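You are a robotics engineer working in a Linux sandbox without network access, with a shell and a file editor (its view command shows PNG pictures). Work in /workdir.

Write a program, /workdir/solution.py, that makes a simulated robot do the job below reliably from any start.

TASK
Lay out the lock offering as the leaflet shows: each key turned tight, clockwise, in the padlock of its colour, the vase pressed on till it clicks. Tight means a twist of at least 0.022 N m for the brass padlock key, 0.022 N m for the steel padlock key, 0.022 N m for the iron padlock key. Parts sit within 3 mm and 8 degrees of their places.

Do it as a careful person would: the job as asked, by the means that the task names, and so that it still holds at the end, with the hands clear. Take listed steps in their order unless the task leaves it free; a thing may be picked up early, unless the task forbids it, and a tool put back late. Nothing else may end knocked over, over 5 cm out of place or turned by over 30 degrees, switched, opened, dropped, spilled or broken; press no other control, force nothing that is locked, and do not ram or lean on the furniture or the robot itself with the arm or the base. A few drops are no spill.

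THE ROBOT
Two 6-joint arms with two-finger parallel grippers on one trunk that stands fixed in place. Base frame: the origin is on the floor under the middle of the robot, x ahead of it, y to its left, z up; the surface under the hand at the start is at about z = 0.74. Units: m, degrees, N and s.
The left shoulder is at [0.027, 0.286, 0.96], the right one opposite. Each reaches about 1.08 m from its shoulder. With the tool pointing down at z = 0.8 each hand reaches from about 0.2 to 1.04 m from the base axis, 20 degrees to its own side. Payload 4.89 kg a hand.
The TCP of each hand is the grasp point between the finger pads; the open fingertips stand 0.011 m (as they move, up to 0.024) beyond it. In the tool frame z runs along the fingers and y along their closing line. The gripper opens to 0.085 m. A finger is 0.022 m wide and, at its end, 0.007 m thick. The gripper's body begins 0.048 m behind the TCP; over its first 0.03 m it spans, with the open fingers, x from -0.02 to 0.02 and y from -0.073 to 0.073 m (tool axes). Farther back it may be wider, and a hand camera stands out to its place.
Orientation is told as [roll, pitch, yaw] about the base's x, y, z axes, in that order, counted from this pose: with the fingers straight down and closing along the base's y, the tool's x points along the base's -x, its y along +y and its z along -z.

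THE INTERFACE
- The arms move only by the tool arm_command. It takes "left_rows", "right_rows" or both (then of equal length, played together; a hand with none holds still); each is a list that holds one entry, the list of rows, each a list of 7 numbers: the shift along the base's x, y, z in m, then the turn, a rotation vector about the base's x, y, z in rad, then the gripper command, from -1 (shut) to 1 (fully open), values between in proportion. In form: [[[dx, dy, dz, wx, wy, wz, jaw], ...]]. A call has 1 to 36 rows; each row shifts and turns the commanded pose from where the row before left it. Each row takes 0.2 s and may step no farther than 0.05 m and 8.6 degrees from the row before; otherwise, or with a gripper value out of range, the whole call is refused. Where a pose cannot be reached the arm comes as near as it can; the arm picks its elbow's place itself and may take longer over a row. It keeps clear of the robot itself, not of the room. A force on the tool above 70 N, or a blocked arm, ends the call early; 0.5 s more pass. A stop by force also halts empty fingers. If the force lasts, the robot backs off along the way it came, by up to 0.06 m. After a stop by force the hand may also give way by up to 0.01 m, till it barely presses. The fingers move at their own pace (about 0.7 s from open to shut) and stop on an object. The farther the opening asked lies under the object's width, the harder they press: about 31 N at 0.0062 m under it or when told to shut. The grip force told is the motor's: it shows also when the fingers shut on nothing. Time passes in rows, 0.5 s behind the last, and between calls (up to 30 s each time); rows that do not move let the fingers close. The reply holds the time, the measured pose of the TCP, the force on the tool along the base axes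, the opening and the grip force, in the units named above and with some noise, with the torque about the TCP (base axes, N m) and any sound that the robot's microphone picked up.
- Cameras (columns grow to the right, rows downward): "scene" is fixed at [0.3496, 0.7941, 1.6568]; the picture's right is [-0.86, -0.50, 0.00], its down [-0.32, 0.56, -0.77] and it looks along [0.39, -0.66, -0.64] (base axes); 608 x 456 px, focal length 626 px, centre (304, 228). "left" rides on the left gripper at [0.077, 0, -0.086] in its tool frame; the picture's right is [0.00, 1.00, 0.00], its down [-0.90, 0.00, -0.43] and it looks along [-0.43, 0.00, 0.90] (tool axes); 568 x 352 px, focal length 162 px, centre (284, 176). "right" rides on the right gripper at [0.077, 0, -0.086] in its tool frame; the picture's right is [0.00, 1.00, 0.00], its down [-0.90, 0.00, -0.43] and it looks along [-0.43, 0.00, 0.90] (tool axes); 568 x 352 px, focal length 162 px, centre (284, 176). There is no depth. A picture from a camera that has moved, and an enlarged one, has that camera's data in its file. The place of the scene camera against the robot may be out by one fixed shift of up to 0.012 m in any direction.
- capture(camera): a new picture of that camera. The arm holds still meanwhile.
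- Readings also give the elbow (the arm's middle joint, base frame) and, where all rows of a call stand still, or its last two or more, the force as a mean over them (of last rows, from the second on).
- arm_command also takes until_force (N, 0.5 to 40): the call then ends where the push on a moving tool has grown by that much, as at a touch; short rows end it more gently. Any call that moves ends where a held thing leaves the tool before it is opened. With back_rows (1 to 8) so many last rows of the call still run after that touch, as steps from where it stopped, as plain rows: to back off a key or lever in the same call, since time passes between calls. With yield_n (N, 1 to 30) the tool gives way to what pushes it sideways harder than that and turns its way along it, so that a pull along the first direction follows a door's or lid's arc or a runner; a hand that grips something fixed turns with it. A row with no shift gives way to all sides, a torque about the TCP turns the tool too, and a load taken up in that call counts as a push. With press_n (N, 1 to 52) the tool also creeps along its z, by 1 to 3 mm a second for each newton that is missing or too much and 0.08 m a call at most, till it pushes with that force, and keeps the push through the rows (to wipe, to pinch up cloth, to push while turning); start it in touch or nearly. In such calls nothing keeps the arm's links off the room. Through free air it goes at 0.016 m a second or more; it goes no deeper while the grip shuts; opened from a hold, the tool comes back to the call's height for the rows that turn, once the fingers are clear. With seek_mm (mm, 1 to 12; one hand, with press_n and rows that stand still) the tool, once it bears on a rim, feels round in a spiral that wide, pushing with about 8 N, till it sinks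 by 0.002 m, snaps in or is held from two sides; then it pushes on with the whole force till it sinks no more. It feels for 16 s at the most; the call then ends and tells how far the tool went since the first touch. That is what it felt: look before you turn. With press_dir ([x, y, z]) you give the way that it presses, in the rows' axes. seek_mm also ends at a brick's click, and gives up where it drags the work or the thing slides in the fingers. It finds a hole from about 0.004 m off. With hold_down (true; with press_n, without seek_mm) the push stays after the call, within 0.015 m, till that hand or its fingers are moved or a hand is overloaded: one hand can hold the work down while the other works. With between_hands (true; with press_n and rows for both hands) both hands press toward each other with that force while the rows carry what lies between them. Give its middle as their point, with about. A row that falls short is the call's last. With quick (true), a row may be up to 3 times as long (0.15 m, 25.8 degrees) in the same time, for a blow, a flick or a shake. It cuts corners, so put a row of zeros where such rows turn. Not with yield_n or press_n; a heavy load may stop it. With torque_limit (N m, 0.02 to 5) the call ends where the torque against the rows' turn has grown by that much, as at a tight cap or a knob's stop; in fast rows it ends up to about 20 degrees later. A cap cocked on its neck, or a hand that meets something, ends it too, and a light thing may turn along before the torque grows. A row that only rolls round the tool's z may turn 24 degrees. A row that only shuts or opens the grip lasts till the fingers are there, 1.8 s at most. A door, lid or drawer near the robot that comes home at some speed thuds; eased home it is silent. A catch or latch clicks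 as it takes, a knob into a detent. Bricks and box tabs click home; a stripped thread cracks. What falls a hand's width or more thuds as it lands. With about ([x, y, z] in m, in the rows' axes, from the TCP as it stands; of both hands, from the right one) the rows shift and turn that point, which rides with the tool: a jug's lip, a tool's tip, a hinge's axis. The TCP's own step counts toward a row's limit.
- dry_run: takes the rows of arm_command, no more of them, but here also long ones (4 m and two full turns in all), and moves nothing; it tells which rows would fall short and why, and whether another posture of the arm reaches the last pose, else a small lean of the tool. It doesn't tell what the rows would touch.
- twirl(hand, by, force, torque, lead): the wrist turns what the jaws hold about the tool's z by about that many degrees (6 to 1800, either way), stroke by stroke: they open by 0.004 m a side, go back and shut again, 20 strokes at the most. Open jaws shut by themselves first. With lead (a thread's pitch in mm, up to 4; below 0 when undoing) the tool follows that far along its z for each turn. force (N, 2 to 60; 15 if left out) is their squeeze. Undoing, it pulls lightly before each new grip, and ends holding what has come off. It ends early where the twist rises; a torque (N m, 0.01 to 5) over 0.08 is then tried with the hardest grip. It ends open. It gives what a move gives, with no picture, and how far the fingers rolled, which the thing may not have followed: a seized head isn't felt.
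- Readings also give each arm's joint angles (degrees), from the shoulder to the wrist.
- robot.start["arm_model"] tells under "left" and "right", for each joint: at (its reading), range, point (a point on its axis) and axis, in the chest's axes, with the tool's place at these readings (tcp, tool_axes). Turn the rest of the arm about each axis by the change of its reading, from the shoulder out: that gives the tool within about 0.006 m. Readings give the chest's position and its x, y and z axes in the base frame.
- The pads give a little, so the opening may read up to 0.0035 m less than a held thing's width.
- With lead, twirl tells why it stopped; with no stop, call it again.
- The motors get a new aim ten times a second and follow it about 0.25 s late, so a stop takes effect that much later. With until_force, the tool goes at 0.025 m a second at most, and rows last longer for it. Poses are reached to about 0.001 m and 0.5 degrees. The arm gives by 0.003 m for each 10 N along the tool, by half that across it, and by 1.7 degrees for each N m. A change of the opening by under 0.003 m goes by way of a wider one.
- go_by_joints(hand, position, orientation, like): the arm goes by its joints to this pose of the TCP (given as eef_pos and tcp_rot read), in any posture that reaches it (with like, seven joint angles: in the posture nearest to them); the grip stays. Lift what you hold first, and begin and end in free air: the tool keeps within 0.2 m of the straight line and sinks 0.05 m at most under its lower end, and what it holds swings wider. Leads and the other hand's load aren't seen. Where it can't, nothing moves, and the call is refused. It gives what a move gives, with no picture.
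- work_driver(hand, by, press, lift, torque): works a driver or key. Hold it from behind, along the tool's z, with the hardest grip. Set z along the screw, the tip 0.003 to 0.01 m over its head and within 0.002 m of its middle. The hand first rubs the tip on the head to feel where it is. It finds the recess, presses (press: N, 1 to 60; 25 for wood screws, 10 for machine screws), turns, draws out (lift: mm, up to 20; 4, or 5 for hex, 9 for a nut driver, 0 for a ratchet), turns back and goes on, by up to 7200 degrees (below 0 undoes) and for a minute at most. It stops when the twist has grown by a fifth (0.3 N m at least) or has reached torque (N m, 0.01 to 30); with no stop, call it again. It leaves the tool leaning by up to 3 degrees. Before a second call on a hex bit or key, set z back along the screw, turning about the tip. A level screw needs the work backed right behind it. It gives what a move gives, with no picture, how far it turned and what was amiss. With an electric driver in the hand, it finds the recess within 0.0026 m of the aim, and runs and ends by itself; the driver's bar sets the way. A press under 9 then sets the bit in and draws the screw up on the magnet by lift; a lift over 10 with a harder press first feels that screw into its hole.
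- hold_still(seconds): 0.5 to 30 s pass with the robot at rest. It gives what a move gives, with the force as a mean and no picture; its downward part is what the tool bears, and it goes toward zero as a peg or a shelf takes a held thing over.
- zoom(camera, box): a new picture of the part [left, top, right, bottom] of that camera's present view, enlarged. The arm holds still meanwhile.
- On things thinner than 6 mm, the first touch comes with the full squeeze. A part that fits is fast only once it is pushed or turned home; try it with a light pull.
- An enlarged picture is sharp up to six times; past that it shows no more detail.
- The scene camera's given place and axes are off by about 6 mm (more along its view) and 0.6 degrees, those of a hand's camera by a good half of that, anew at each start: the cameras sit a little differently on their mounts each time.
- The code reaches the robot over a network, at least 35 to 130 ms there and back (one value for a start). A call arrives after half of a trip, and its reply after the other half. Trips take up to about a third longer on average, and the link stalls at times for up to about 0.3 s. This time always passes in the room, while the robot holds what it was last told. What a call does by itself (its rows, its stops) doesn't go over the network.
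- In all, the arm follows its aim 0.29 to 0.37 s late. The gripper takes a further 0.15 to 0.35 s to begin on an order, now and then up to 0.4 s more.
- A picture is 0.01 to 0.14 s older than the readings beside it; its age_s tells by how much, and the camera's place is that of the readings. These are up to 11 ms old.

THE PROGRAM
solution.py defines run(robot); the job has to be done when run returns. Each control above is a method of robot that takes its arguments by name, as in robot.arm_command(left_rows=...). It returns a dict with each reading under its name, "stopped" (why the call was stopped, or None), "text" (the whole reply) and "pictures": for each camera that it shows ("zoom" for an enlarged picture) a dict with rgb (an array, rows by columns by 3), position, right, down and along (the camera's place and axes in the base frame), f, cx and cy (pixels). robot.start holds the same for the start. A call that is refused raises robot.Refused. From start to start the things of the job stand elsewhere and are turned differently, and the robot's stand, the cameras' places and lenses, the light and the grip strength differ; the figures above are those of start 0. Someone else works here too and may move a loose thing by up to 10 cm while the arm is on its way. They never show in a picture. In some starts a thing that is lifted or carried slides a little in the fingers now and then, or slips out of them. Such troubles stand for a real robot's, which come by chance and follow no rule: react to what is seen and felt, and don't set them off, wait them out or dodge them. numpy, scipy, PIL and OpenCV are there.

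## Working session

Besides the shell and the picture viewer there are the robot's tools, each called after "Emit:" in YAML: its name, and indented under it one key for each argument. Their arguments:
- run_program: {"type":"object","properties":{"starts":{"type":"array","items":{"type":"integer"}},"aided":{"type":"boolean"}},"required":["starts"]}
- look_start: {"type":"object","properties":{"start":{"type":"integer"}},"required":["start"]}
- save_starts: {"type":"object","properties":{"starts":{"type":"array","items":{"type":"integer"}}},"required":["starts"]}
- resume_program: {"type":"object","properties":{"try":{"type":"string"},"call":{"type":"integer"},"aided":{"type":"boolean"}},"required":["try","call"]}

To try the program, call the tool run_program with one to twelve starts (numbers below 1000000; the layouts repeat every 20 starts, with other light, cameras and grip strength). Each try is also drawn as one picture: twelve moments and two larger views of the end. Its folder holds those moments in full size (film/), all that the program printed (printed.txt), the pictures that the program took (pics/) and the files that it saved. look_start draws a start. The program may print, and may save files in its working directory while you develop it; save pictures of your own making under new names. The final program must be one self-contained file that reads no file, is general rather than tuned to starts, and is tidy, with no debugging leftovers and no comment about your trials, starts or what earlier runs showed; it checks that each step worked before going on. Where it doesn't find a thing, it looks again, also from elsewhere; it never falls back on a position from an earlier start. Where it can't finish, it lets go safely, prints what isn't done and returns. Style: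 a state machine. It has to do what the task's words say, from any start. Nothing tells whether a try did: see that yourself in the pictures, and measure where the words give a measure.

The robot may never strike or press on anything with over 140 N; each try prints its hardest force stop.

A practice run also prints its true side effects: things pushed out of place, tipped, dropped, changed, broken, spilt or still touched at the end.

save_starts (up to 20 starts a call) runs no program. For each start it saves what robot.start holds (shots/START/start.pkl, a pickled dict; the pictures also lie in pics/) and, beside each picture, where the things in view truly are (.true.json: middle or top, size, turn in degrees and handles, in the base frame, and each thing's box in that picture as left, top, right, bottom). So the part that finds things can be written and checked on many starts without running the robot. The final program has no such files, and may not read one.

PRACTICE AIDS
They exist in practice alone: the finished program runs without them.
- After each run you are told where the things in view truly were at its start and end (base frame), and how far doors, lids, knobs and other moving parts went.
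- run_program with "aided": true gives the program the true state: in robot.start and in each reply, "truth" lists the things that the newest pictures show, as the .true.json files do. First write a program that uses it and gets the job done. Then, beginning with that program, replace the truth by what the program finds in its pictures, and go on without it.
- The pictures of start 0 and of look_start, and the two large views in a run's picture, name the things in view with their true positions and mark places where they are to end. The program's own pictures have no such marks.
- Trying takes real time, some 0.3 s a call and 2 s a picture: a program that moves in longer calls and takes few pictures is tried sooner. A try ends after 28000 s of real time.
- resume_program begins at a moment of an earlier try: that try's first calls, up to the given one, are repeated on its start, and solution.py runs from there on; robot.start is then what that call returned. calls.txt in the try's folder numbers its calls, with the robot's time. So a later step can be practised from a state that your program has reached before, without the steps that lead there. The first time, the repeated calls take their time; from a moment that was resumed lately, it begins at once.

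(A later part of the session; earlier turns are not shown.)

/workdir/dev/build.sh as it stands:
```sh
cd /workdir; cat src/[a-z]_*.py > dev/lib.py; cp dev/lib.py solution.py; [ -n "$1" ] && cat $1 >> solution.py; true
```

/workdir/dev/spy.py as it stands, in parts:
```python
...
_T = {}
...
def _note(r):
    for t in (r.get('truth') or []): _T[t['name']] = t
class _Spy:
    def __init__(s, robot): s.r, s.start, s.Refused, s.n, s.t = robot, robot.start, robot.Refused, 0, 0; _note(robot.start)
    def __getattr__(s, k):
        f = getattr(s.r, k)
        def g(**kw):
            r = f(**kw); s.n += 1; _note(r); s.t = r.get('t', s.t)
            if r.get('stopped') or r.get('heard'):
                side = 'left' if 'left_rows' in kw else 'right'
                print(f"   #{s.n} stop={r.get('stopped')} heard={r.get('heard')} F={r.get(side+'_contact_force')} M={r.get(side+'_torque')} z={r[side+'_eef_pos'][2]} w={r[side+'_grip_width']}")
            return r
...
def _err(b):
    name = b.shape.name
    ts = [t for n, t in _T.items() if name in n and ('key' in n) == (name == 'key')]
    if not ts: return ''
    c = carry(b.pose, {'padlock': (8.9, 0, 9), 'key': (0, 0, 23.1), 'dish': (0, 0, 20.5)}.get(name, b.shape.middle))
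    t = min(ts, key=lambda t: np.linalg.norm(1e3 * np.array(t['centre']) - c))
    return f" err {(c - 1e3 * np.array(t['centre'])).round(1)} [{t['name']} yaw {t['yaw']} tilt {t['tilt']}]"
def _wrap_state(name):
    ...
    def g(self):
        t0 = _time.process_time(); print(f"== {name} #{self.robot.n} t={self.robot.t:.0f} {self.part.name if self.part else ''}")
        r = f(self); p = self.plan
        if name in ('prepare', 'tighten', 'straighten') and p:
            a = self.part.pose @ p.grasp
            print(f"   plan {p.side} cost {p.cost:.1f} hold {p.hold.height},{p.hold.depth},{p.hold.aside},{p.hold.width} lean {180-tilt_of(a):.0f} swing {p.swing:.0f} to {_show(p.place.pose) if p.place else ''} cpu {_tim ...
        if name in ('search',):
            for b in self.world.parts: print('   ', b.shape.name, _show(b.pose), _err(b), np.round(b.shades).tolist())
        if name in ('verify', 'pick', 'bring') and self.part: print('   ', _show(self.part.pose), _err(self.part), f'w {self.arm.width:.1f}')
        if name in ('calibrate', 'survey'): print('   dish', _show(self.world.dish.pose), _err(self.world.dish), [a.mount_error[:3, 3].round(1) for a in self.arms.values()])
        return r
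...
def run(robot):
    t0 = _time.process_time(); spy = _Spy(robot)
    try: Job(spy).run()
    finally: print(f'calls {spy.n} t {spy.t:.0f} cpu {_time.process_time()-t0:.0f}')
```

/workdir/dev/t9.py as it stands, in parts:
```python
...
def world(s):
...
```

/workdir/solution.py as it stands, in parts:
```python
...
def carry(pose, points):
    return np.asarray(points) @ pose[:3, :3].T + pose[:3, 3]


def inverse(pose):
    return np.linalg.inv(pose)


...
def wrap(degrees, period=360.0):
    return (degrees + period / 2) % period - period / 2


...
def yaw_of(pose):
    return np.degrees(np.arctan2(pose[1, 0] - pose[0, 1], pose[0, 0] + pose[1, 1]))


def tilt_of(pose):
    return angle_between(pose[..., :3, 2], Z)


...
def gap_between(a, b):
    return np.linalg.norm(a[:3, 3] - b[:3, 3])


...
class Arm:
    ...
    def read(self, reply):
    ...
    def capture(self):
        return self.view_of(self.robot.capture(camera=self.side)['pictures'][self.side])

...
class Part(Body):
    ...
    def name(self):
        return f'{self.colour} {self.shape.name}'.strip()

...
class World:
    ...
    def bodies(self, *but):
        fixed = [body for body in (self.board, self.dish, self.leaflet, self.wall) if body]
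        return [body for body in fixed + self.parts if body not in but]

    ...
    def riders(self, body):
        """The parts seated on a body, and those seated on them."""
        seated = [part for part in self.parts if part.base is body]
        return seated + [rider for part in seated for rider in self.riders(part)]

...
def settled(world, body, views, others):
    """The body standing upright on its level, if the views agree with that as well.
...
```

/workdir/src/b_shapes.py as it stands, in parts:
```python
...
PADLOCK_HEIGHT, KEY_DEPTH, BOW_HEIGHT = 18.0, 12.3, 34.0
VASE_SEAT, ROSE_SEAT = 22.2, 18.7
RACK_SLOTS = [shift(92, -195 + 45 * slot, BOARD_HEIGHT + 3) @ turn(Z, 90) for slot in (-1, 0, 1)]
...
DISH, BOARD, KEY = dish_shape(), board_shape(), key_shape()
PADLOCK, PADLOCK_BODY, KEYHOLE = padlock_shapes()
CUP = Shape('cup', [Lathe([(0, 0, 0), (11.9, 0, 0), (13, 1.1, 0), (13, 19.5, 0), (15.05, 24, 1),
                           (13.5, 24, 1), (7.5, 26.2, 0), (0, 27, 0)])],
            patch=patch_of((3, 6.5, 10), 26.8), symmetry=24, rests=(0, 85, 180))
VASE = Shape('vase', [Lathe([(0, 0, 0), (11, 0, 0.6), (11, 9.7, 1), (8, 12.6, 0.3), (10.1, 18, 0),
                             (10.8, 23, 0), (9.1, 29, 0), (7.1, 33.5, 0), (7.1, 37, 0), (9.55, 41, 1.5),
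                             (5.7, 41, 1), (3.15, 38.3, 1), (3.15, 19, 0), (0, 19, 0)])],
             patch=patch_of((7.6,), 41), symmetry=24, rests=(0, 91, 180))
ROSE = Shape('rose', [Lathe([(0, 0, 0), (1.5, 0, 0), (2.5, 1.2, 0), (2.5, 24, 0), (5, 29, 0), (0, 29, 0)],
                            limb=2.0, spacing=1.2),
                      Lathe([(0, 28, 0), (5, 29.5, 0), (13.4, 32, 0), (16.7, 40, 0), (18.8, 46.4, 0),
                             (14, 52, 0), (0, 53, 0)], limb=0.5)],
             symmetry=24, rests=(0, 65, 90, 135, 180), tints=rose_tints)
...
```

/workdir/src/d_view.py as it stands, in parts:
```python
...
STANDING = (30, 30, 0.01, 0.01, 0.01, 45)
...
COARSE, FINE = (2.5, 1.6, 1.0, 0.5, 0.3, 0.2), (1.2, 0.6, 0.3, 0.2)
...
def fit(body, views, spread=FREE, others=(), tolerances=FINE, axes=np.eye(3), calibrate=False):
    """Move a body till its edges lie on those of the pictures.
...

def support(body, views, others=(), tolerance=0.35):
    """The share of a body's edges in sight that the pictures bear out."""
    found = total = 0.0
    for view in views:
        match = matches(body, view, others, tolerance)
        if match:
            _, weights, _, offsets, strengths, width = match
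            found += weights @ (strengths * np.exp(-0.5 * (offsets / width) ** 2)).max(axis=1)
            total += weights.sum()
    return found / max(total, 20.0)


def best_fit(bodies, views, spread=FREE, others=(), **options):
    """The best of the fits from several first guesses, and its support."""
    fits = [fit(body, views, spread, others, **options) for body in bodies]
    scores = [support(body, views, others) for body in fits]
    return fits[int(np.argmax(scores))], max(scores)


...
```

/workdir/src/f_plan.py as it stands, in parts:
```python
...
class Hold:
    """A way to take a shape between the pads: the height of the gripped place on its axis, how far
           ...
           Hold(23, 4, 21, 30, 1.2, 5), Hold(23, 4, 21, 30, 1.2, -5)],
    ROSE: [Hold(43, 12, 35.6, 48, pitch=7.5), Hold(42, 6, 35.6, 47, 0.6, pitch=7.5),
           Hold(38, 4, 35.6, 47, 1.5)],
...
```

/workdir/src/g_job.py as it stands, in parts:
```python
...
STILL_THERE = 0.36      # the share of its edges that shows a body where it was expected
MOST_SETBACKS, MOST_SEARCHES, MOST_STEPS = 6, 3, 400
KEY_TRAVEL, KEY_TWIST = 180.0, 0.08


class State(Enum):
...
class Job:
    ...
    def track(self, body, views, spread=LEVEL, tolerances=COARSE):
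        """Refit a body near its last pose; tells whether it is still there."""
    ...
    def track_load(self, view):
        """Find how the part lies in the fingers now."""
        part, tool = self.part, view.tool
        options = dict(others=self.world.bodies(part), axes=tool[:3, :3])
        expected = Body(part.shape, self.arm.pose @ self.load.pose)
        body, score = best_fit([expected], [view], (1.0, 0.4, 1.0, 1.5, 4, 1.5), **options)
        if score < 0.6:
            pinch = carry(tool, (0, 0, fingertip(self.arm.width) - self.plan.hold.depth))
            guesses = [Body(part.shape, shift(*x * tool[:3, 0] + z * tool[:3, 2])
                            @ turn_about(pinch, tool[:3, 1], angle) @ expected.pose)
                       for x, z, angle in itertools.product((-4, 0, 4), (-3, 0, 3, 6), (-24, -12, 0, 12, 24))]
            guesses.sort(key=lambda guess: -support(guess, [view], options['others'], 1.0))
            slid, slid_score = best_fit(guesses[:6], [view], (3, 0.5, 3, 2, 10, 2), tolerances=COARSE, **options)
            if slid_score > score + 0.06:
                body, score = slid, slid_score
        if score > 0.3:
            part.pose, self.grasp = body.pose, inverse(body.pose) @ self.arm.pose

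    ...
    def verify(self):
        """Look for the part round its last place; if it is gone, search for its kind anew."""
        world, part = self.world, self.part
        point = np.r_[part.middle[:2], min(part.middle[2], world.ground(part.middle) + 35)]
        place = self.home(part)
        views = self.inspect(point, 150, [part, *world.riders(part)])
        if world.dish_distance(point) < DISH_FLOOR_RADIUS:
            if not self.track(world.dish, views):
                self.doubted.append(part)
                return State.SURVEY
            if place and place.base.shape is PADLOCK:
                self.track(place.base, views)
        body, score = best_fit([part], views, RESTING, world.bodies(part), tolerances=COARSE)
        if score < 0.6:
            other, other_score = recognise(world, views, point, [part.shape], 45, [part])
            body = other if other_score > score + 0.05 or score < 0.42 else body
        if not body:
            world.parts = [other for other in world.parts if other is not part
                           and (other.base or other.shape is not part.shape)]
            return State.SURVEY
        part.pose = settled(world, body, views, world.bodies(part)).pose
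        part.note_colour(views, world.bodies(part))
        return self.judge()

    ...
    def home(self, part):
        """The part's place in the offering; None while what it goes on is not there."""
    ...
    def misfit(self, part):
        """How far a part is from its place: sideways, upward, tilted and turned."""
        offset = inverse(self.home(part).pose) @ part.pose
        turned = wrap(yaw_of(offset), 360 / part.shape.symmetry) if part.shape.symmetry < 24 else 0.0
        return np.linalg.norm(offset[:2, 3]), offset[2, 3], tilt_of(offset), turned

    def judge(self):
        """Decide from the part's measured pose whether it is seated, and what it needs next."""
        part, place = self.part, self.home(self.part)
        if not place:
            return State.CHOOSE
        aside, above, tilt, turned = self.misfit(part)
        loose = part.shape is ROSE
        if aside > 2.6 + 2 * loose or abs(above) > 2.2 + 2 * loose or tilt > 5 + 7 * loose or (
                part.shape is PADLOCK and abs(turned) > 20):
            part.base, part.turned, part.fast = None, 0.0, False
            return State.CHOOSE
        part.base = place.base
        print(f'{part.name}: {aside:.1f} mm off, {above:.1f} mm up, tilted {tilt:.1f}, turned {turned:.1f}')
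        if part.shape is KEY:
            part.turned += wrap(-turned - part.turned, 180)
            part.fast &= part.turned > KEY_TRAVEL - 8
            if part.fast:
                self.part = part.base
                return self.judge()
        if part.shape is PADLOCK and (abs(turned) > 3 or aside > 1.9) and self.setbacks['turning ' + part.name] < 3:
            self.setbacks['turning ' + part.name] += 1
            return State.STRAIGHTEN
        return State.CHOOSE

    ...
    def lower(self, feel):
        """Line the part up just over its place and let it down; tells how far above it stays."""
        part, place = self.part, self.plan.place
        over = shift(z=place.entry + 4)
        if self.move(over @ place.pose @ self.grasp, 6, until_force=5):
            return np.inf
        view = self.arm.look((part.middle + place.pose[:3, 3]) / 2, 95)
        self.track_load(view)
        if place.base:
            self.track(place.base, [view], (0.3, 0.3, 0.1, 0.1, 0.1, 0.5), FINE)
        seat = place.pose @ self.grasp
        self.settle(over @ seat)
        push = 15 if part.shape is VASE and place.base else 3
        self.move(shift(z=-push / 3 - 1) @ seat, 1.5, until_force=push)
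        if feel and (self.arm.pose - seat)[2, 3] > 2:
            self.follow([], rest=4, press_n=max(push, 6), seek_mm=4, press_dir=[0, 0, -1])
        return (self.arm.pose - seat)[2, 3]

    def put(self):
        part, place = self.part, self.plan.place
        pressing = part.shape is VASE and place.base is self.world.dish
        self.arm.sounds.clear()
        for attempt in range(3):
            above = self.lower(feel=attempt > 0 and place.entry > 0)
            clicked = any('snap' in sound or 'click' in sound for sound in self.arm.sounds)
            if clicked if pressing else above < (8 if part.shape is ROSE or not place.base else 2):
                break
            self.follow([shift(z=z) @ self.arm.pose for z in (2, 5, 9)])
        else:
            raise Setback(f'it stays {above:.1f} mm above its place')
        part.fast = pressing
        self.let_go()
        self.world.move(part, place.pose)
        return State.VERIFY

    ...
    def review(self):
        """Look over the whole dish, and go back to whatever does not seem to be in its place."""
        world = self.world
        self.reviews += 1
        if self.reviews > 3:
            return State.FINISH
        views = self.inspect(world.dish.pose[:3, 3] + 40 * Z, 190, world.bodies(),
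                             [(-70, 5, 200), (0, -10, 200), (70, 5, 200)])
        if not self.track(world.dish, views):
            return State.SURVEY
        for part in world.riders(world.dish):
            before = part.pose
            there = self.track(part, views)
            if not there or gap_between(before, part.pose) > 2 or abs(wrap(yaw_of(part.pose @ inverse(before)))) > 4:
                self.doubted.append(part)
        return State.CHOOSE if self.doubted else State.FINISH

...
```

View /workdir/v/a.png

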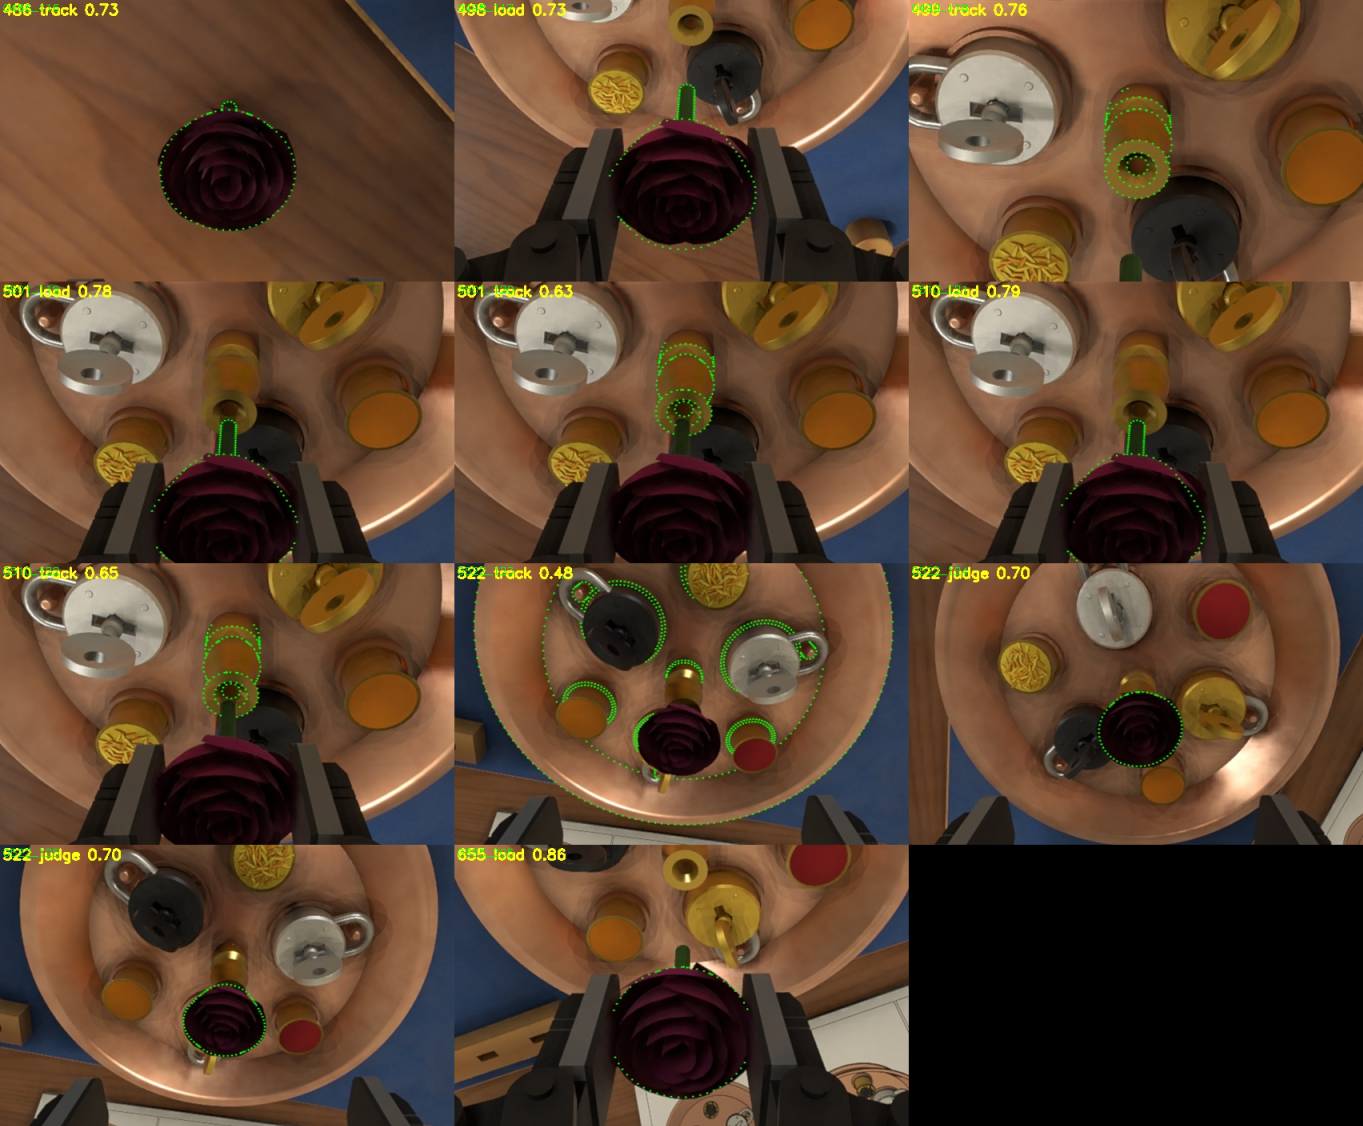

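```bash
cd /workdir
python3 - <<'E'
import re
def sub(f,a,b,n=1):
    s=open(f).read(); assert s.count(a)>=1,(f,a); open(f,'w').write(s.replace(a,b) if n==0 else s.replace(a,b,n))
f='src/d_view.py'
sub(f,'''def support(body, views, others=(), tolerance=0.35):
    """The share of a body's edges in sight that the pictures bear out."""
    found = total = 0.0''','''def evidence(body, views, others=(), tolerance=0.35):
    """How much of a body's edges the pictures bear out, and how much of them is in sight."""
    found = total = 0.0''')
sub(f,'''    return found / max(total, 20.0)
''','''    return found, total


def support(body, views, others=(), tolerance=0.35):
    """The share of a body's edges in sight that the pictures bear out."""
    found, total = evidence(body, views, others, tolerance)
    return found / max(total, 20.0)


def merit(body, views, others=(), tolerance=0.35):
    """A measure to compare poses by: edges that are borne out count for it, the others against it."""
    found, total = evidence(body, views, others, tolerance)
    return found - 0.4 * total
''')
f='src/g_job.py'
sub(f,'''        if score < 0.6:
            pinch''','''        if score < 0.6 or part.shape is ROSE:
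            pinch''')
sub(f,'''            guesses.sort(key=lambda guess: -support(guess, [view], options['others'], 1.0))
            slid, slid_score = best_fit(guesses[:6], [view], (3, 0.5, 3, 2, 10, 2), tolerances=COARSE, **options)
            if slid_score > score + 0.06:
                body, score = slid, slid_score
''','''            guesses.sort(key=lambda guess: -merit(guess, [view], options['others'], 1.0))
            slid = max((fit(guess, [view], (3, 0.5, 3, 2, 10, 2), tolerances=COARSE, **options)
                        for guess in guesses[:6]), key=lambda other: merit(other, [view], options['others']))
            found, total = evidence(body, [view], options['others'])
            if merit(slid, [view], options['others']) > found - 0.34 * total:
                body, score = slid, support(slid, [view], options['others'])
''')
sub(f,'''        if score < 0.6:
            other, other_score''','''        if score < (0.42 if gap_between(body.pose, part.pose) < 3 and place and self.near(body, place) else 0.6):
            other, other_score''')
sub(f,'''        part.pose = settled(world, body, views, world.bodies(part)).pose
''','''        part.pose = (body if place and self.near(body, place) else settled(world, body, views, world.bodies(part))).pose
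''')
sub(f,'''        offset = inverse(self.home(part).pose) @ part.pose
        turned = wrap(yaw_of(offset), 360 / part.shape.symmetry) if part.shape.symmetry < 24 else 0.0
        return np.linalg.norm(offset[:2, 3]), offset[2, 3], tilt_of(offset), turned
''','''        offset = inverse(self.home(part).pose) @ part.pose
        turned = wrap(yaw_of(offset), 360 / part.shape.symmetry) if part.shape.symmetry < 24 else 0.0
        mark = ROSE_HEAD * Z if part.shape is ROSE else part.shape.middle
        miss = carry(offset, mark) - mark
        return np.linalg.norm(miss[:2]), miss[2], tilt_of(offset), turned

    @staticmethod
    def near(body, place):
        return np.linalg.norm((body.middle - carry(place.pose, body.shape.middle))[:2]) < 6
''')
sub(f,'''aside > 2.6 + 2 * loose or abs(above) > 2.2 + 2 * loose or tilt > 5 + 7 * loose or (''','''aside > 2.6 + 3.4 * loose or abs(above) > 2.2 + 2 * loose or tilt > 5 + 15 * loose or (''')
sub(f,'''        part.base = place.base
        print''','''        part.base = place.base
        if loose:
            part.pose = place.pose
        print''')
sub(f,'''        push = 15 if part.shape is VASE and place.base else 3
''','''        push = PUSHES[part.shape] if place.base else 3
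''')
sub(f,'''KEY_TRAVEL, KEY_TWIST = 180.0, 0.08
''','''KEY_TRAVEL, KEY_TWIST = 180.0, 0.08
PUSHES = {PADLOCK: 4, KEY: 6, CUP: 4, VASE: 15, ROSE: 6}      # newtons that a part is seated with
''')
sub(f,"feel=attempt > 0 and place.entry > 0","feel=attempt > 1 and place.entry > 0")
sub(f,"for attempt in range(3):\n            above","for attempt in range(4):\n            above")
sub(f,'''            before = part.pose
            there = self.track(part, views)
            if not there or gap_between(before, part.pose) > 2 or abs(wrap(yaw_of(part.pose @ inverse(before)))) > 4:
                self.doubted.append(part)
''','''            if part.shape is VASE and world.riders(part):
                continue
            seen = fit(part, views, STANDING, world.bodies(part), COARSE)
            turned = part.shape.symmetry < 24 and abs(yaw_of(seen.pose @ inverse(part.pose))) > 4
            moved = gap_between(seen.pose, part.pose) > (5 if part.shape is ROSE else 2)
            if turned or moved or support(seen, views, world.bodies(part)) < STILL_THERE:
                self.doubted.append(part)
''')
sub('src/b_shapes.py','VASE_SEAT, ROSE_SEAT = 22.2, 18.7','VASE_SEAT, ROSE_SEAT, ROSE_HEAD = 22.2, 18.7, 43.0')
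sub('src/f_plan.py','''    ROSE: [Hold(43, 12, 35.6, 48, pitch=7.5), Hold(42, 6, 35.6, 47, 0.6, pitch=7.5),''','''    ROSE: [Hold(43, 12, 35.6, 48, pitch=15), Hold(42, 6, 35.6, 47, 0.6, pitch=15),''')
f='dev/spy.py'
sub(f,'''_T = {}
''','''_T = {}
_LOG = open('log.txt', 'w', buffering=1)
_print = print
def print(*a): _print(*a, file=_LOG)
''')
sub(f,'''    for t in (r.get('truth') or []): _T[t['name']] = t
''','''    for t in (r.get('truth') or []):
        o = _T.get(t['name'])
        if o and not t['name'].endswith(_HELD[0]) and (np.linalg.norm(np.subtract(o['centre'], t['centre'])) > .006 or abs(o['tilt'] - t['tilt']) > 15):
            print(f"   TRUTH {t['name']} {o['centre']} y{o['yaw']} t{o['tilt']} -> {t['centre']} y{t['yaw']} t{t['tilt']}")
        _T[t['name']] = t
_HELD = ['?']
''')
sub(f,"8.9, 0, 9","10, 0, 9")
sub(f,'''        r = f(self); p = self.plan
''','''        _HELD[0] = (self.part.name.replace(' key', ' padlock key') if self.part and (name in ('bring', 'put') or name == 'verify' and _HELD[0] != '?') else '?')
        r = f(self); p = self.plan
''')
sub(f,'''    finally: print(f'calls {spy.n} t {spy.t:.0f} cpu {_time.process_time()-t0:.0f}')''','''    finally:
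        print(f'calls {spy.n} t {spy.t:.0f} cpu {_time.process_time()-t0:.0f}')
        spy.capture(camera='scene'); _pickle.dump(_T, open('truth.pkl', 'wb'))
        _print(*[l for l in open('log.txt').read().splitlines() if l.startswith(('Not done', 'The lock', 'calls'))])''')
sub(f,'''stop={r.get('stopped')} heard''','''stop={str(r.get('stopped'))[:75]} heard''')
E
grep -n -B3 -A12 "left the tool" runs/017_start5/printed.txt | cut -c1-220; sh dev/build.sh dev/spy.py; python3 -c "import ast;ast.parse(open('solution.py').read())"
```

```text
48-   plan left cost 0.8 hold 14.5,4,0.0,40 lean 0 swing 0 to (716.5,-37.0,767.0) yaw 120.2 tilt 0.1 cpu 0.3
49-== pick #117 t=214 steel padlock
50-   track padlock True 0.88 d [-0.  -0.2 -0.2] -0.2 err [ 0.1  0.6 -0.2] [ste
51:   #133 stop=stopped in row 10 (left hand): the held thing left the tool; the commanded pose is now the measured one heard=None F=[-0.3, -0.2, 0.7] M=[0.02, -0.03, -0.01] z=0.8448 w=0.0002
52-steel padlock, pick: it slipped out of the fingers
53-== recover #133 t=240 steel padlock
54-== verify #134 t=241 steel padlock
55-   recognise [743. 152. 784.] padlock 0.73
56-   judge 0.70
57-    (750.1,159.0,749.0) yaw -133.7 tilt 0.0  err [-0.1  0.6 -0. ] [steel padlock yaw -134.0 tilt 0] w 85.2
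58-== prepare #138 t=248 steel padlock
59-   plan left cost 0.8 hold 14.5,4,0.0,40 lean 0 swing 0 to (716.5,-37.0,767.0) yaw 120.2 tilt 0.1 cpu 0.3
60-== pick #138 t=248 steel padlock
61-   track padlock True 0.87 d [-0.  -0.1 -0.1] -0.5 err [-0.1  0.5 -0.1] [ste
62-    (751.2,160.1,818.5) yaw -134.2 tilt 0.1  err [ 1.  -0.2 -0.5] [steel padlock yaw -134.0 tilt 0] w 39.5
63-== bring #149 t=268 steel padlock
```

Emit:
run_program:
  starts: [0,1,2,3,4,6,7,8]
  aided: true

```text
start 0: the program ran to its end; ended at 1169 s after 635 calls; force stops 0; side effects: none; picture: runs/018_start0/film.png
truly, at the start (base frame, m): copper lock dish middle [0.835, -0.035, 0.769], turned -90.0 degrees; brass padlock middle [0.918, 0.134, 0.758], turned 70.0 degrees; steel padlock middle [0.701, 0.124, 0.757], turned -80.0 degrees; iron padlock middle [0.747, 0.222, 0.758], turned -75.0 degrees; kumkum cup middle [0.995, -0.28, 0.754], turned 68.0 degrees; turmeric cup middle [0.604, -0.13, 0.754], turned -28.0 degrees; rice cup middle [0.709, -0.384, 0.754], turned 26.0 degrees; pink rose middle [0.681, 0.011, 0.766], turned 67.0 degrees; brass padlock key middle [0.927, -0.23, 0.775], turned -90.0 degrees; steel padlock key middle [0.927, -0.275, 0.775], turned -90.0 degrees; iron padlock key middle [0.927, -0.185, 0.775], turned -90.0 degrees; brass bud vase middle [0.619, -0.196, 0.761], turned 20.0 degrees
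truly, at the end (base frame, m): copper lock dish middle [0.833, -0.036, 0.769], turned -92.0 degrees; brass padlock middle [0.89, -0.038, 0.776], turned -1.0 degrees; steel padlock middle [0.806, 0.013, 0.776], turned 118.0 degrees; iron padlock middle [0.802, -0.085, 0.776], turned -121.0 degrees; kumkum cup middle [0.995, -0.28, 0.754], turned 68.0 degrees; turmeric cup middle [0.863, -0.092, 0.781], turned -31.0 degrees; rice cup middle [0.77, -0.034, 0.781], turned 24.0 degrees; pink rose middle [0.832, -0.035, 0.817], turned 29.0 degrees; brass padlock key middle [0.88, -0.038, 0.795], turned -180.0 degrees; steel padlock key middle [0.81, 0.004, 0.795], turned 118.0 degrees; iron padlock key middle [0.807, -0.076, 0.795], turned 60.0 degrees; brass bud vase middle [0.833, -0.036, 0.792], turned 18.0 degrees
Not done: kumkum cup calls 634 t 1169 cpu 45

start 1: the program ran to its end; ended at 1138 s after 589 calls; force stops 0; side effects: none; picture: runs/018_start1/film.png
truly, at the start (base frame, m): copper lock dish middle [0.711, -0.014, 0.769], turned 90.0 degrees; brass padlock middle [0.787, 0.206, 0.758], turned -129.0 degrees; steel padlock middle [0.668, 0.22, 0.758], turned 67.0 degrees; iron padlock middle [0.481, 0.026, 0.749], turned -148.0 degrees; kumkum cup middle [0.652, -0.222, 0.763], turned -99.0 degrees; turmeric cup middle [0.477, -0.039, 0.754], turned 177.0 degrees; rice cup middle [0.952, -0.27, 0.754], turned 141.0 degrees; pink rose middle [0.637, -0.335, 0.766], turned -168.0 degrees; brass padlock key middle [0.777, -0.23, 0.775], turned -90.0 degrees; steel padlock key middle [0.777, -0.275, 0.775], turned -90.0 degrees; iron padlock key middle [0.777, -0.185, 0.775], turned -90.0 degrees; brass bud vase middle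 [0.568, 0.12, 0.769], turned 80.0 degrees; blue felt board middle [0.685, -0.035, 0.754], turned -90.0 degrees; lock offering leaflet middle [0.944, 0.025, 0.873], turned -89.0 degrees
truly, at the end (base frame, m): copper lock dish middle [0.71, -0.014, 0.769], turned 89.0 degrees; brass padlock middle [0.654, -0.013, 0.776], turned 177.0 degrees; steel padlock middle [0.738, -0.063, 0.776], turned -64.0 degrees; iron padlock middle [0.739, 0.036, 0.776], turned 59.0 degrees; kumkum cup middle [0.678, -0.068, 0.781], turned -101.0 degrees; turmeric cup middle [0.678, 0.042, 0.781], turned 176.0 degrees; rice cup middle [0.952, -0.27, 0.754], turned 141.0 degrees; pink rose middle [0.709, -0.014, 0.817], turned -155.0 degrees; brass padlock key middle [0.663, -0.013, 0.795], turned 177.0 degrees; steel padlock key middle [0.733, -0.054, 0.795], turned 117.0 degrees; iron padlock key middle [0.734, 0.028, 0.795], turned 60.0 degrees; brass bud vase middle [0.71, -0.014, 0.792], turned 80.0 degrees
Not done: rice cup calls 588 t 1138 cpu 52

start 2: the program ran to its end; ended at 1138 s after 581 calls; force stops 0; side effects: none; picture: runs/018_start2/film.png
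truly, at the start (base frame, m): copper lock dish middle [0.64, 0.026, 0.769], turned -91.0 degrees; brass padlock middle [0.58, 0.201, 0.758], turned -6.0 degrees; steel padlock middle [0.724, 0.293, 0.759], turned -139.0 degrees; iron padlock middle [0.441, 0.136, 0.749], turned -56.0 degrees; kumkum cup middle [0.606, -0.146, 0.763], turned -18.0 degrees; turmeric cup middle [0.376, -0.16, 0.754], turned -155.0 degrees; rice cup middle [0.524, -0.316, 0.754], turned -95.0 degrees; pink rose middle [0.458, 0.061, 0.766], turned 17.0 degrees; brass padlock key middle [0.728, -0.171, 0.775], turned -91.0 degrees; steel padlock key middle [0.727, -0.216, 0.775], turned -91.0 degrees; iron padlock key middle [0.729, -0.126, 0.775], turned -91.0 degrees; brass bud vase middle [0.406, -0.003, 0.761], turned -90.0 degrees; blue felt board middle [0.64, 0.026, 0.754], turned -91.0 degrees
truly, at the end (base frame, m): copper lock dish middle [0.637, 0.027, 0.769], turned -92.0 degrees; brass padlock middle [0.694, 0.025, 0.776], turned 0.0 degrees; steel padlock middle [0.61, 0.077, 0.776], turned 118.0 degrees; iron padlock middle [0.607, -0.021, 0.776], turned -122.0 degrees; kumkum cup middle [0.67, 0.081, 0.781], turned -20.0 degrees; turmeric cup middle [0.666, -0.028, 0.781], turned -142.0 degrees; rice cup middle [0.574, 0.031, 0.781], turned -97.0 degrees; pink rose middle [0.615, 0.019, 0.778], turned -1.0 degrees; brass padlock key middle [0.684, 0.025, 0.795], turned -179.0 degrees; steel padlock key middle [0.615, 0.068, 0.795], turned 118.0 degrees; iron padlock key middle [0.612, -0.012, 0.795], turned 59.0 degrees; brass bud vase middle [0.637, 0.027, 0.792], turned -85.0 degrees
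Not done: rose calls 580 t 1138 cpu 158

start 3: the program ran to its end; ended at 1291 s after 722 calls; force stops 0; side effects: none; picture: runs/018_start3/film.png
truly, at the start (base frame, m): copper lock dish middle [0.685, 0.115, 0.769], turned -90.0 degrees; brass padlock middle [0.8, 0.286, 0.758], turned 110.0 degrees; steel padlock middle [0.531, 0.342, 0.751], turned 179.0 degrees; iron padlock middle [0.709, 0.407, 0.749], turned -8.0 degrees; kumkum cup middle [0.456, 0.069, 0.754], turned -177.0 degrees; turmeric cup middle [0.703, -0.257, 0.754], turned 93.0 degrees; rice cup middle [0.423, -0.038, 0.754], turned 147.0 degrees; pink rose middle [0.626, -0.185, 0.766], turned -60.0 degrees; brass padlock key middle [0.777, -0.08, 0.775], turned -90.0 degrees; steel padlock key middle [0.777, -0.125, 0.775], turned -90.0 degrees; iron padlock key middle [0.777, -0.035, 0.775], turned -90.0 degrees; brass bud vase middle [0.76, -0.212, 0.761], turned 65.0 degrees; blue felt board middle [0.685, 0.115, 0.754], turned -90.0 degrees
truly, at the end (base frame, m): copper lock dish middle [0.684, 0.115, 0.769], turned -90.0 degrees; brass padlock middle [0.74, 0.114, 0.776], turned 0.0 degrees; steel padlock middle [0.656, 0.164, 0.776], turned 120.0 degrees; iron padlock middle [0.655, 0.065, 0.776], turned -121.0 degrees; kumkum cup middle [0.715, 0.169, 0.781], turned -178.0 degrees; turmeric cup middle [0.714, 0.06, 0.781], turned 93.0 degrees; rice cup middle [0.62, 0.116, 0.781], turned 147.0 degrees; pink rose middle [0.692, 0.126, 0.815], turned -59.0 degrees; brass padlock key middle [0.73, 0.114, 0.795], turned -179.0 degrees; steel padlock key middle [0.661, 0.156, 0.795], turned 120.0 degrees; iron padlock key middle [0.66, 0.074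, 0.795], turned 60.0 degrees; brass bud vase middle [0.684, 0.115, 0.792], turned 66.0 degrees
Not done: rose calls 721 t 1291 cpu 60

start 4: the program ran to its end; ended at 1266 s after 656 calls; force stops 0; side effects: none; picture: runs/018_start4/film.png
truly, at the start (base frame, m): copper lock dish middle [0.8, 0.069, 0.769], turned -90.0 degrees; brass padlock middle [0.861, 0.35, 0.755], turned -48.0 degrees; steel padlock middle [0.702, 0.297, 0.758], turned -50.0 degrees; iron padlock middle [0.586, 0.062, 0.749], turned 176.0 degrees; kumkum cup middle [0.955, -0.194, 0.754], turned 112.0 degrees; turmeric cup middle [0.734, -0.234, 0.754], turned -6.0 degrees; rice cup middle [0.563, -0.234, 0.754], turned 150.0 degrees; pink rose middle [0.672, -0.117, 0.775], turned 88.0 degrees; brass padlock key middle [0.891, -0.126, 0.775], turned -90.0 degrees; steel padlock key middle [0.891, -0.171, 0.775], turned -90.0 degrees; iron padlock key middle [0.891, -0.081, 0.775], turned -90.0 degrees; brass bud vase middle [0.787, -0.256, 0.761], turned 131.0 degrees
truly, at the end (base frame, m): copper lock dish middle [0.799, 0.071, 0.769], turned -90.0 degrees; brass padlock middle [0.856, 0.07, 0.776], turned -1.0 degrees; steel padlock middle [0.77, 0.12, 0.776], turned 119.0 degrees; iron padlock middle [0.77, 0.022, 0.776], turned -120.0 degrees; kumkum cup middle [0.955, -0.194, 0.754], turned 112.0 degrees; turmeric cup middle [0.83, 0.017, 0.781], turned -46.0 degrees; rice cup middle [0.736, 0.072, 0.781], turned 164.0 degrees; pink rose middle [0.798, 0.072, 0.817], turned 88.0 degrees; brass padlock key middle [0.846, 0.07, 0.795], turned -180.0 degrees; steel padlock key middle [0.775, 0.111, 0.795], turned 120.0 degrees; iron padlock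 key middle [0.775, 0.031, 0.795], turned 60.0 degrees; brass bud vase middle [0.799, 0.071, 0.792], turned 130.0 degrees
Not done: kumkum cup calls 655 t 1266 cpu 53

start 6: the program ran to its end; ended at 1108 s after 619 calls; force stops 0; side effects: none; picture: runs/018_start6/film.png
truly, at the start (base frame, m): copper lock dish middle [0.835, -0.035, 0.769], turned -90.0 degrees; brass padlock middle [0.733, 0.172, 0.758], turned 99.0 degrees; steel padlock middle [0.813, 0.146, 0.758], turned 110.0 degrees; iron padlock middle [0.788, 0.247, 0.754], turned 7.0 degrees; kumkum cup middle [0.762, -0.295, 0.763], turned -157.0 degrees; turmeric cup middle [0.656, -0.23, 0.754], turned -153.0 degrees; rice cup middle [0.744, -0.357, 0.754], turned -141.0 degrees; pink rose middle [1.011, -0.307, 0.766], turned -23.0 degrees; brass padlock key middle [0.927, -0.23, 0.775], turned -90.0 degrees; steel padlock key middle [0.927, -0.275, 0.775], turned -90.0 degrees; iron padlock key middle [0.927, -0.185, 0.775], turned -90.0 degrees; brass bud vase middle [0.891, -0.256, 0.769], turned 101.0 degrees
truly, at the end (base frame, m): copper lock dish middle [0.836, -0.036, 0.769], turned -90.0 degrees; brass padlock middle [0.892, -0.036, 0.776], turned 1.0 degrees; steel padlock middle [0.807, 0.012, 0.776], turned 118.0 degrees; iron padlock middle [0.806, -0.085, 0.776], turned -120.0 degrees; kumkum cup middle [0.867, 0.018, 0.781], turned -52.0 degrees; turmeric cup middle [0.867, -0.091, 0.781], turned -154.0 degrees; rice cup middle [0.773, -0.036, 0.781], turned -135.0 degrees; pink rose middle [1.011, -0.307, 0.766], turned -23.0 degrees; brass padlock key middle [0.882, -0.036, 0.795], turned -178.0 degrees; steel padlock key middle [0.812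, 0.004, 0.795], turned 117.0 degrees; iron padlock key middle [0.811, -0.077, 0.795], turned 60.0 degrees; brass bud vase middle [0.836, -0.036, 0.792], turned 101.0 degrees
Not done: rose calls 618 t 1108 cpu 49

start 7: the program ran to its end; ended at 1525 s after 854 calls; force stops 0; side effects: none; picture: runs/018_start7/film.png
truly, at the start (base frame, m): copper lock dish middle [0.78, 0.126, 0.769], turned -92.0 degrees; brass padlock middle [0.877, 0.313, 0.758], turned -7.0 degrees; steel padlock middle [0.778, 0.309, 0.758], turned 116.0 degrees; iron padlock middle [0.647, 0.32, 0.756], turned -30.0 degrees; kumkum cup middle [0.744, -0.247, 0.754], turned -75.0 degrees; turmeric cup middle [0.81, -0.06, 0.763], turned 15.0 degrees; rice cup middle [0.597, 0.141, 0.754], turned -45.0 degrees; pink rose middle [0.699, -0.136, 0.775], turned 164.0 degrees; brass padlock key middle [0.866, -0.072, 0.775], turned -92.0 degrees; steel padlock key middle [0.865, -0.117, 0.775], turned -92.0 degrees; iron padlock key middle [0.867, -0.027, 0.775], turned -92.0 degrees; brass bud vase middle [0.817, -0.212, 0.761], turned 47.0 degrees
truly, at the end (base frame, m): copper lock dish middle [0.776, 0.126, 0.769], turned -93.0 degrees; brass padlock middle [0.833, 0.123, 0.776], turned -3.0 degrees; steel padlock middle [0.75, 0.177, 0.776], turned 117.0 degrees; iron padlock middle [0.745, 0.078, 0.776], turned -123.0 degrees; kumkum cup middle [0.81, 0.179, 0.781], turned -64.0 degrees; turmeric cup middle [0.804, 0.07, 0.781], turned 13.0 degrees; rice cup middle [0.713, 0.129, 0.781], turned -47.0 degrees; pink rose middle [0.776, 0.127, 0.817], turned 160.0 degrees; brass padlock key middle [0.823, 0.124, 0.795], turned 177.0 degrees;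 steel padlock key middle [0.754, 0.168, 0.795], turned 117.0 degrees; iron padlock key middle [0.75, 0.087, 0.795], turned 56.0 degrees; brass bud vase middle [0.776, 0.126, 0.792], turned 11.0 degrees
Not done: iron key calls 853 t 1525 cpu 82

start 8: the program ran to its end; ended at 1030 s after 533 calls; force stops 0; side effects: none; picture: runs/018_start8/film.png
truly, at the start (base frame, m): copper lock dish middle [0.785, 0.015, 0.769], turned -90.0 degrees; brass padlock middle [0.783, 0.247, 0.758], turned 107.0 degrees; steel padlock middle [0.61, 0.096, 0.749], turned 56.0 degrees; iron padlock middle [0.554, -0.004, 0.749], turned -176.0 degrees; kumkum cup middle [0.779, -0.197, 0.763], turned 19.0 degrees; turmeric cup middle [0.661, -0.302, 0.754], turned 59.0 degrees; rice cup middle [0.621, -0.137, 0.754], turned -90.0 degrees; pink rose middle [0.628, 0.01, 0.766], turned 119.0 degrees; brass padlock key middle [0.877, -0.18, 0.775], turned -90.0 degrees; steel padlock key middle [0.877, -0.225, 0.775], turned -90.0 degrees; iron padlock key middle [0.877, -0.135, 0.775], turned -90.0 degrees; brass bud vase middle [0.557, -0.25, 0.761], turned 85.0 degrees; blue felt board middle [0.785, 0.015, 0.754], turned -90.0 degrees
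truly, at the end (base frame, m): copper lock dish middle [0.783, 0.015, 0.769], turned -90.0 degrees; brass padlock middle [0.84, 0.015, 0.776], turned -3.0 degrees; steel padlock middle [0.754, 0.064, 0.776], turned 120.0 degrees; iron padlock middle [0.755, -0.034, 0.776], turned -120.0 degrees; kumkum cup middle [0.814, 0.069, 0.781], turned 79.0 degrees; turmeric cup middle [0.815, -0.039, 0.781], turned 59.0 degrees; rice cup middle [0.72, 0.015, 0.781], turned -55.0 degrees; pink rose middle [0.783, 0.015, 0.817], turned 100.0 degrees; brass padlock key middle [0.83, 0.015, 0.795], turned 178.0 degrees; steel padlock key middle [0.759, 0.055, 0.795], turned 119.0 degrees; iron padlock key middle [0.76, -0.026, 0.795], turned 61.0 degrees; brass bud vase middle [0.783, 0.015, 0.792], turned 85.0 degrees
The lock offering is laid out. calls 532 t 1030 cpu 40
```

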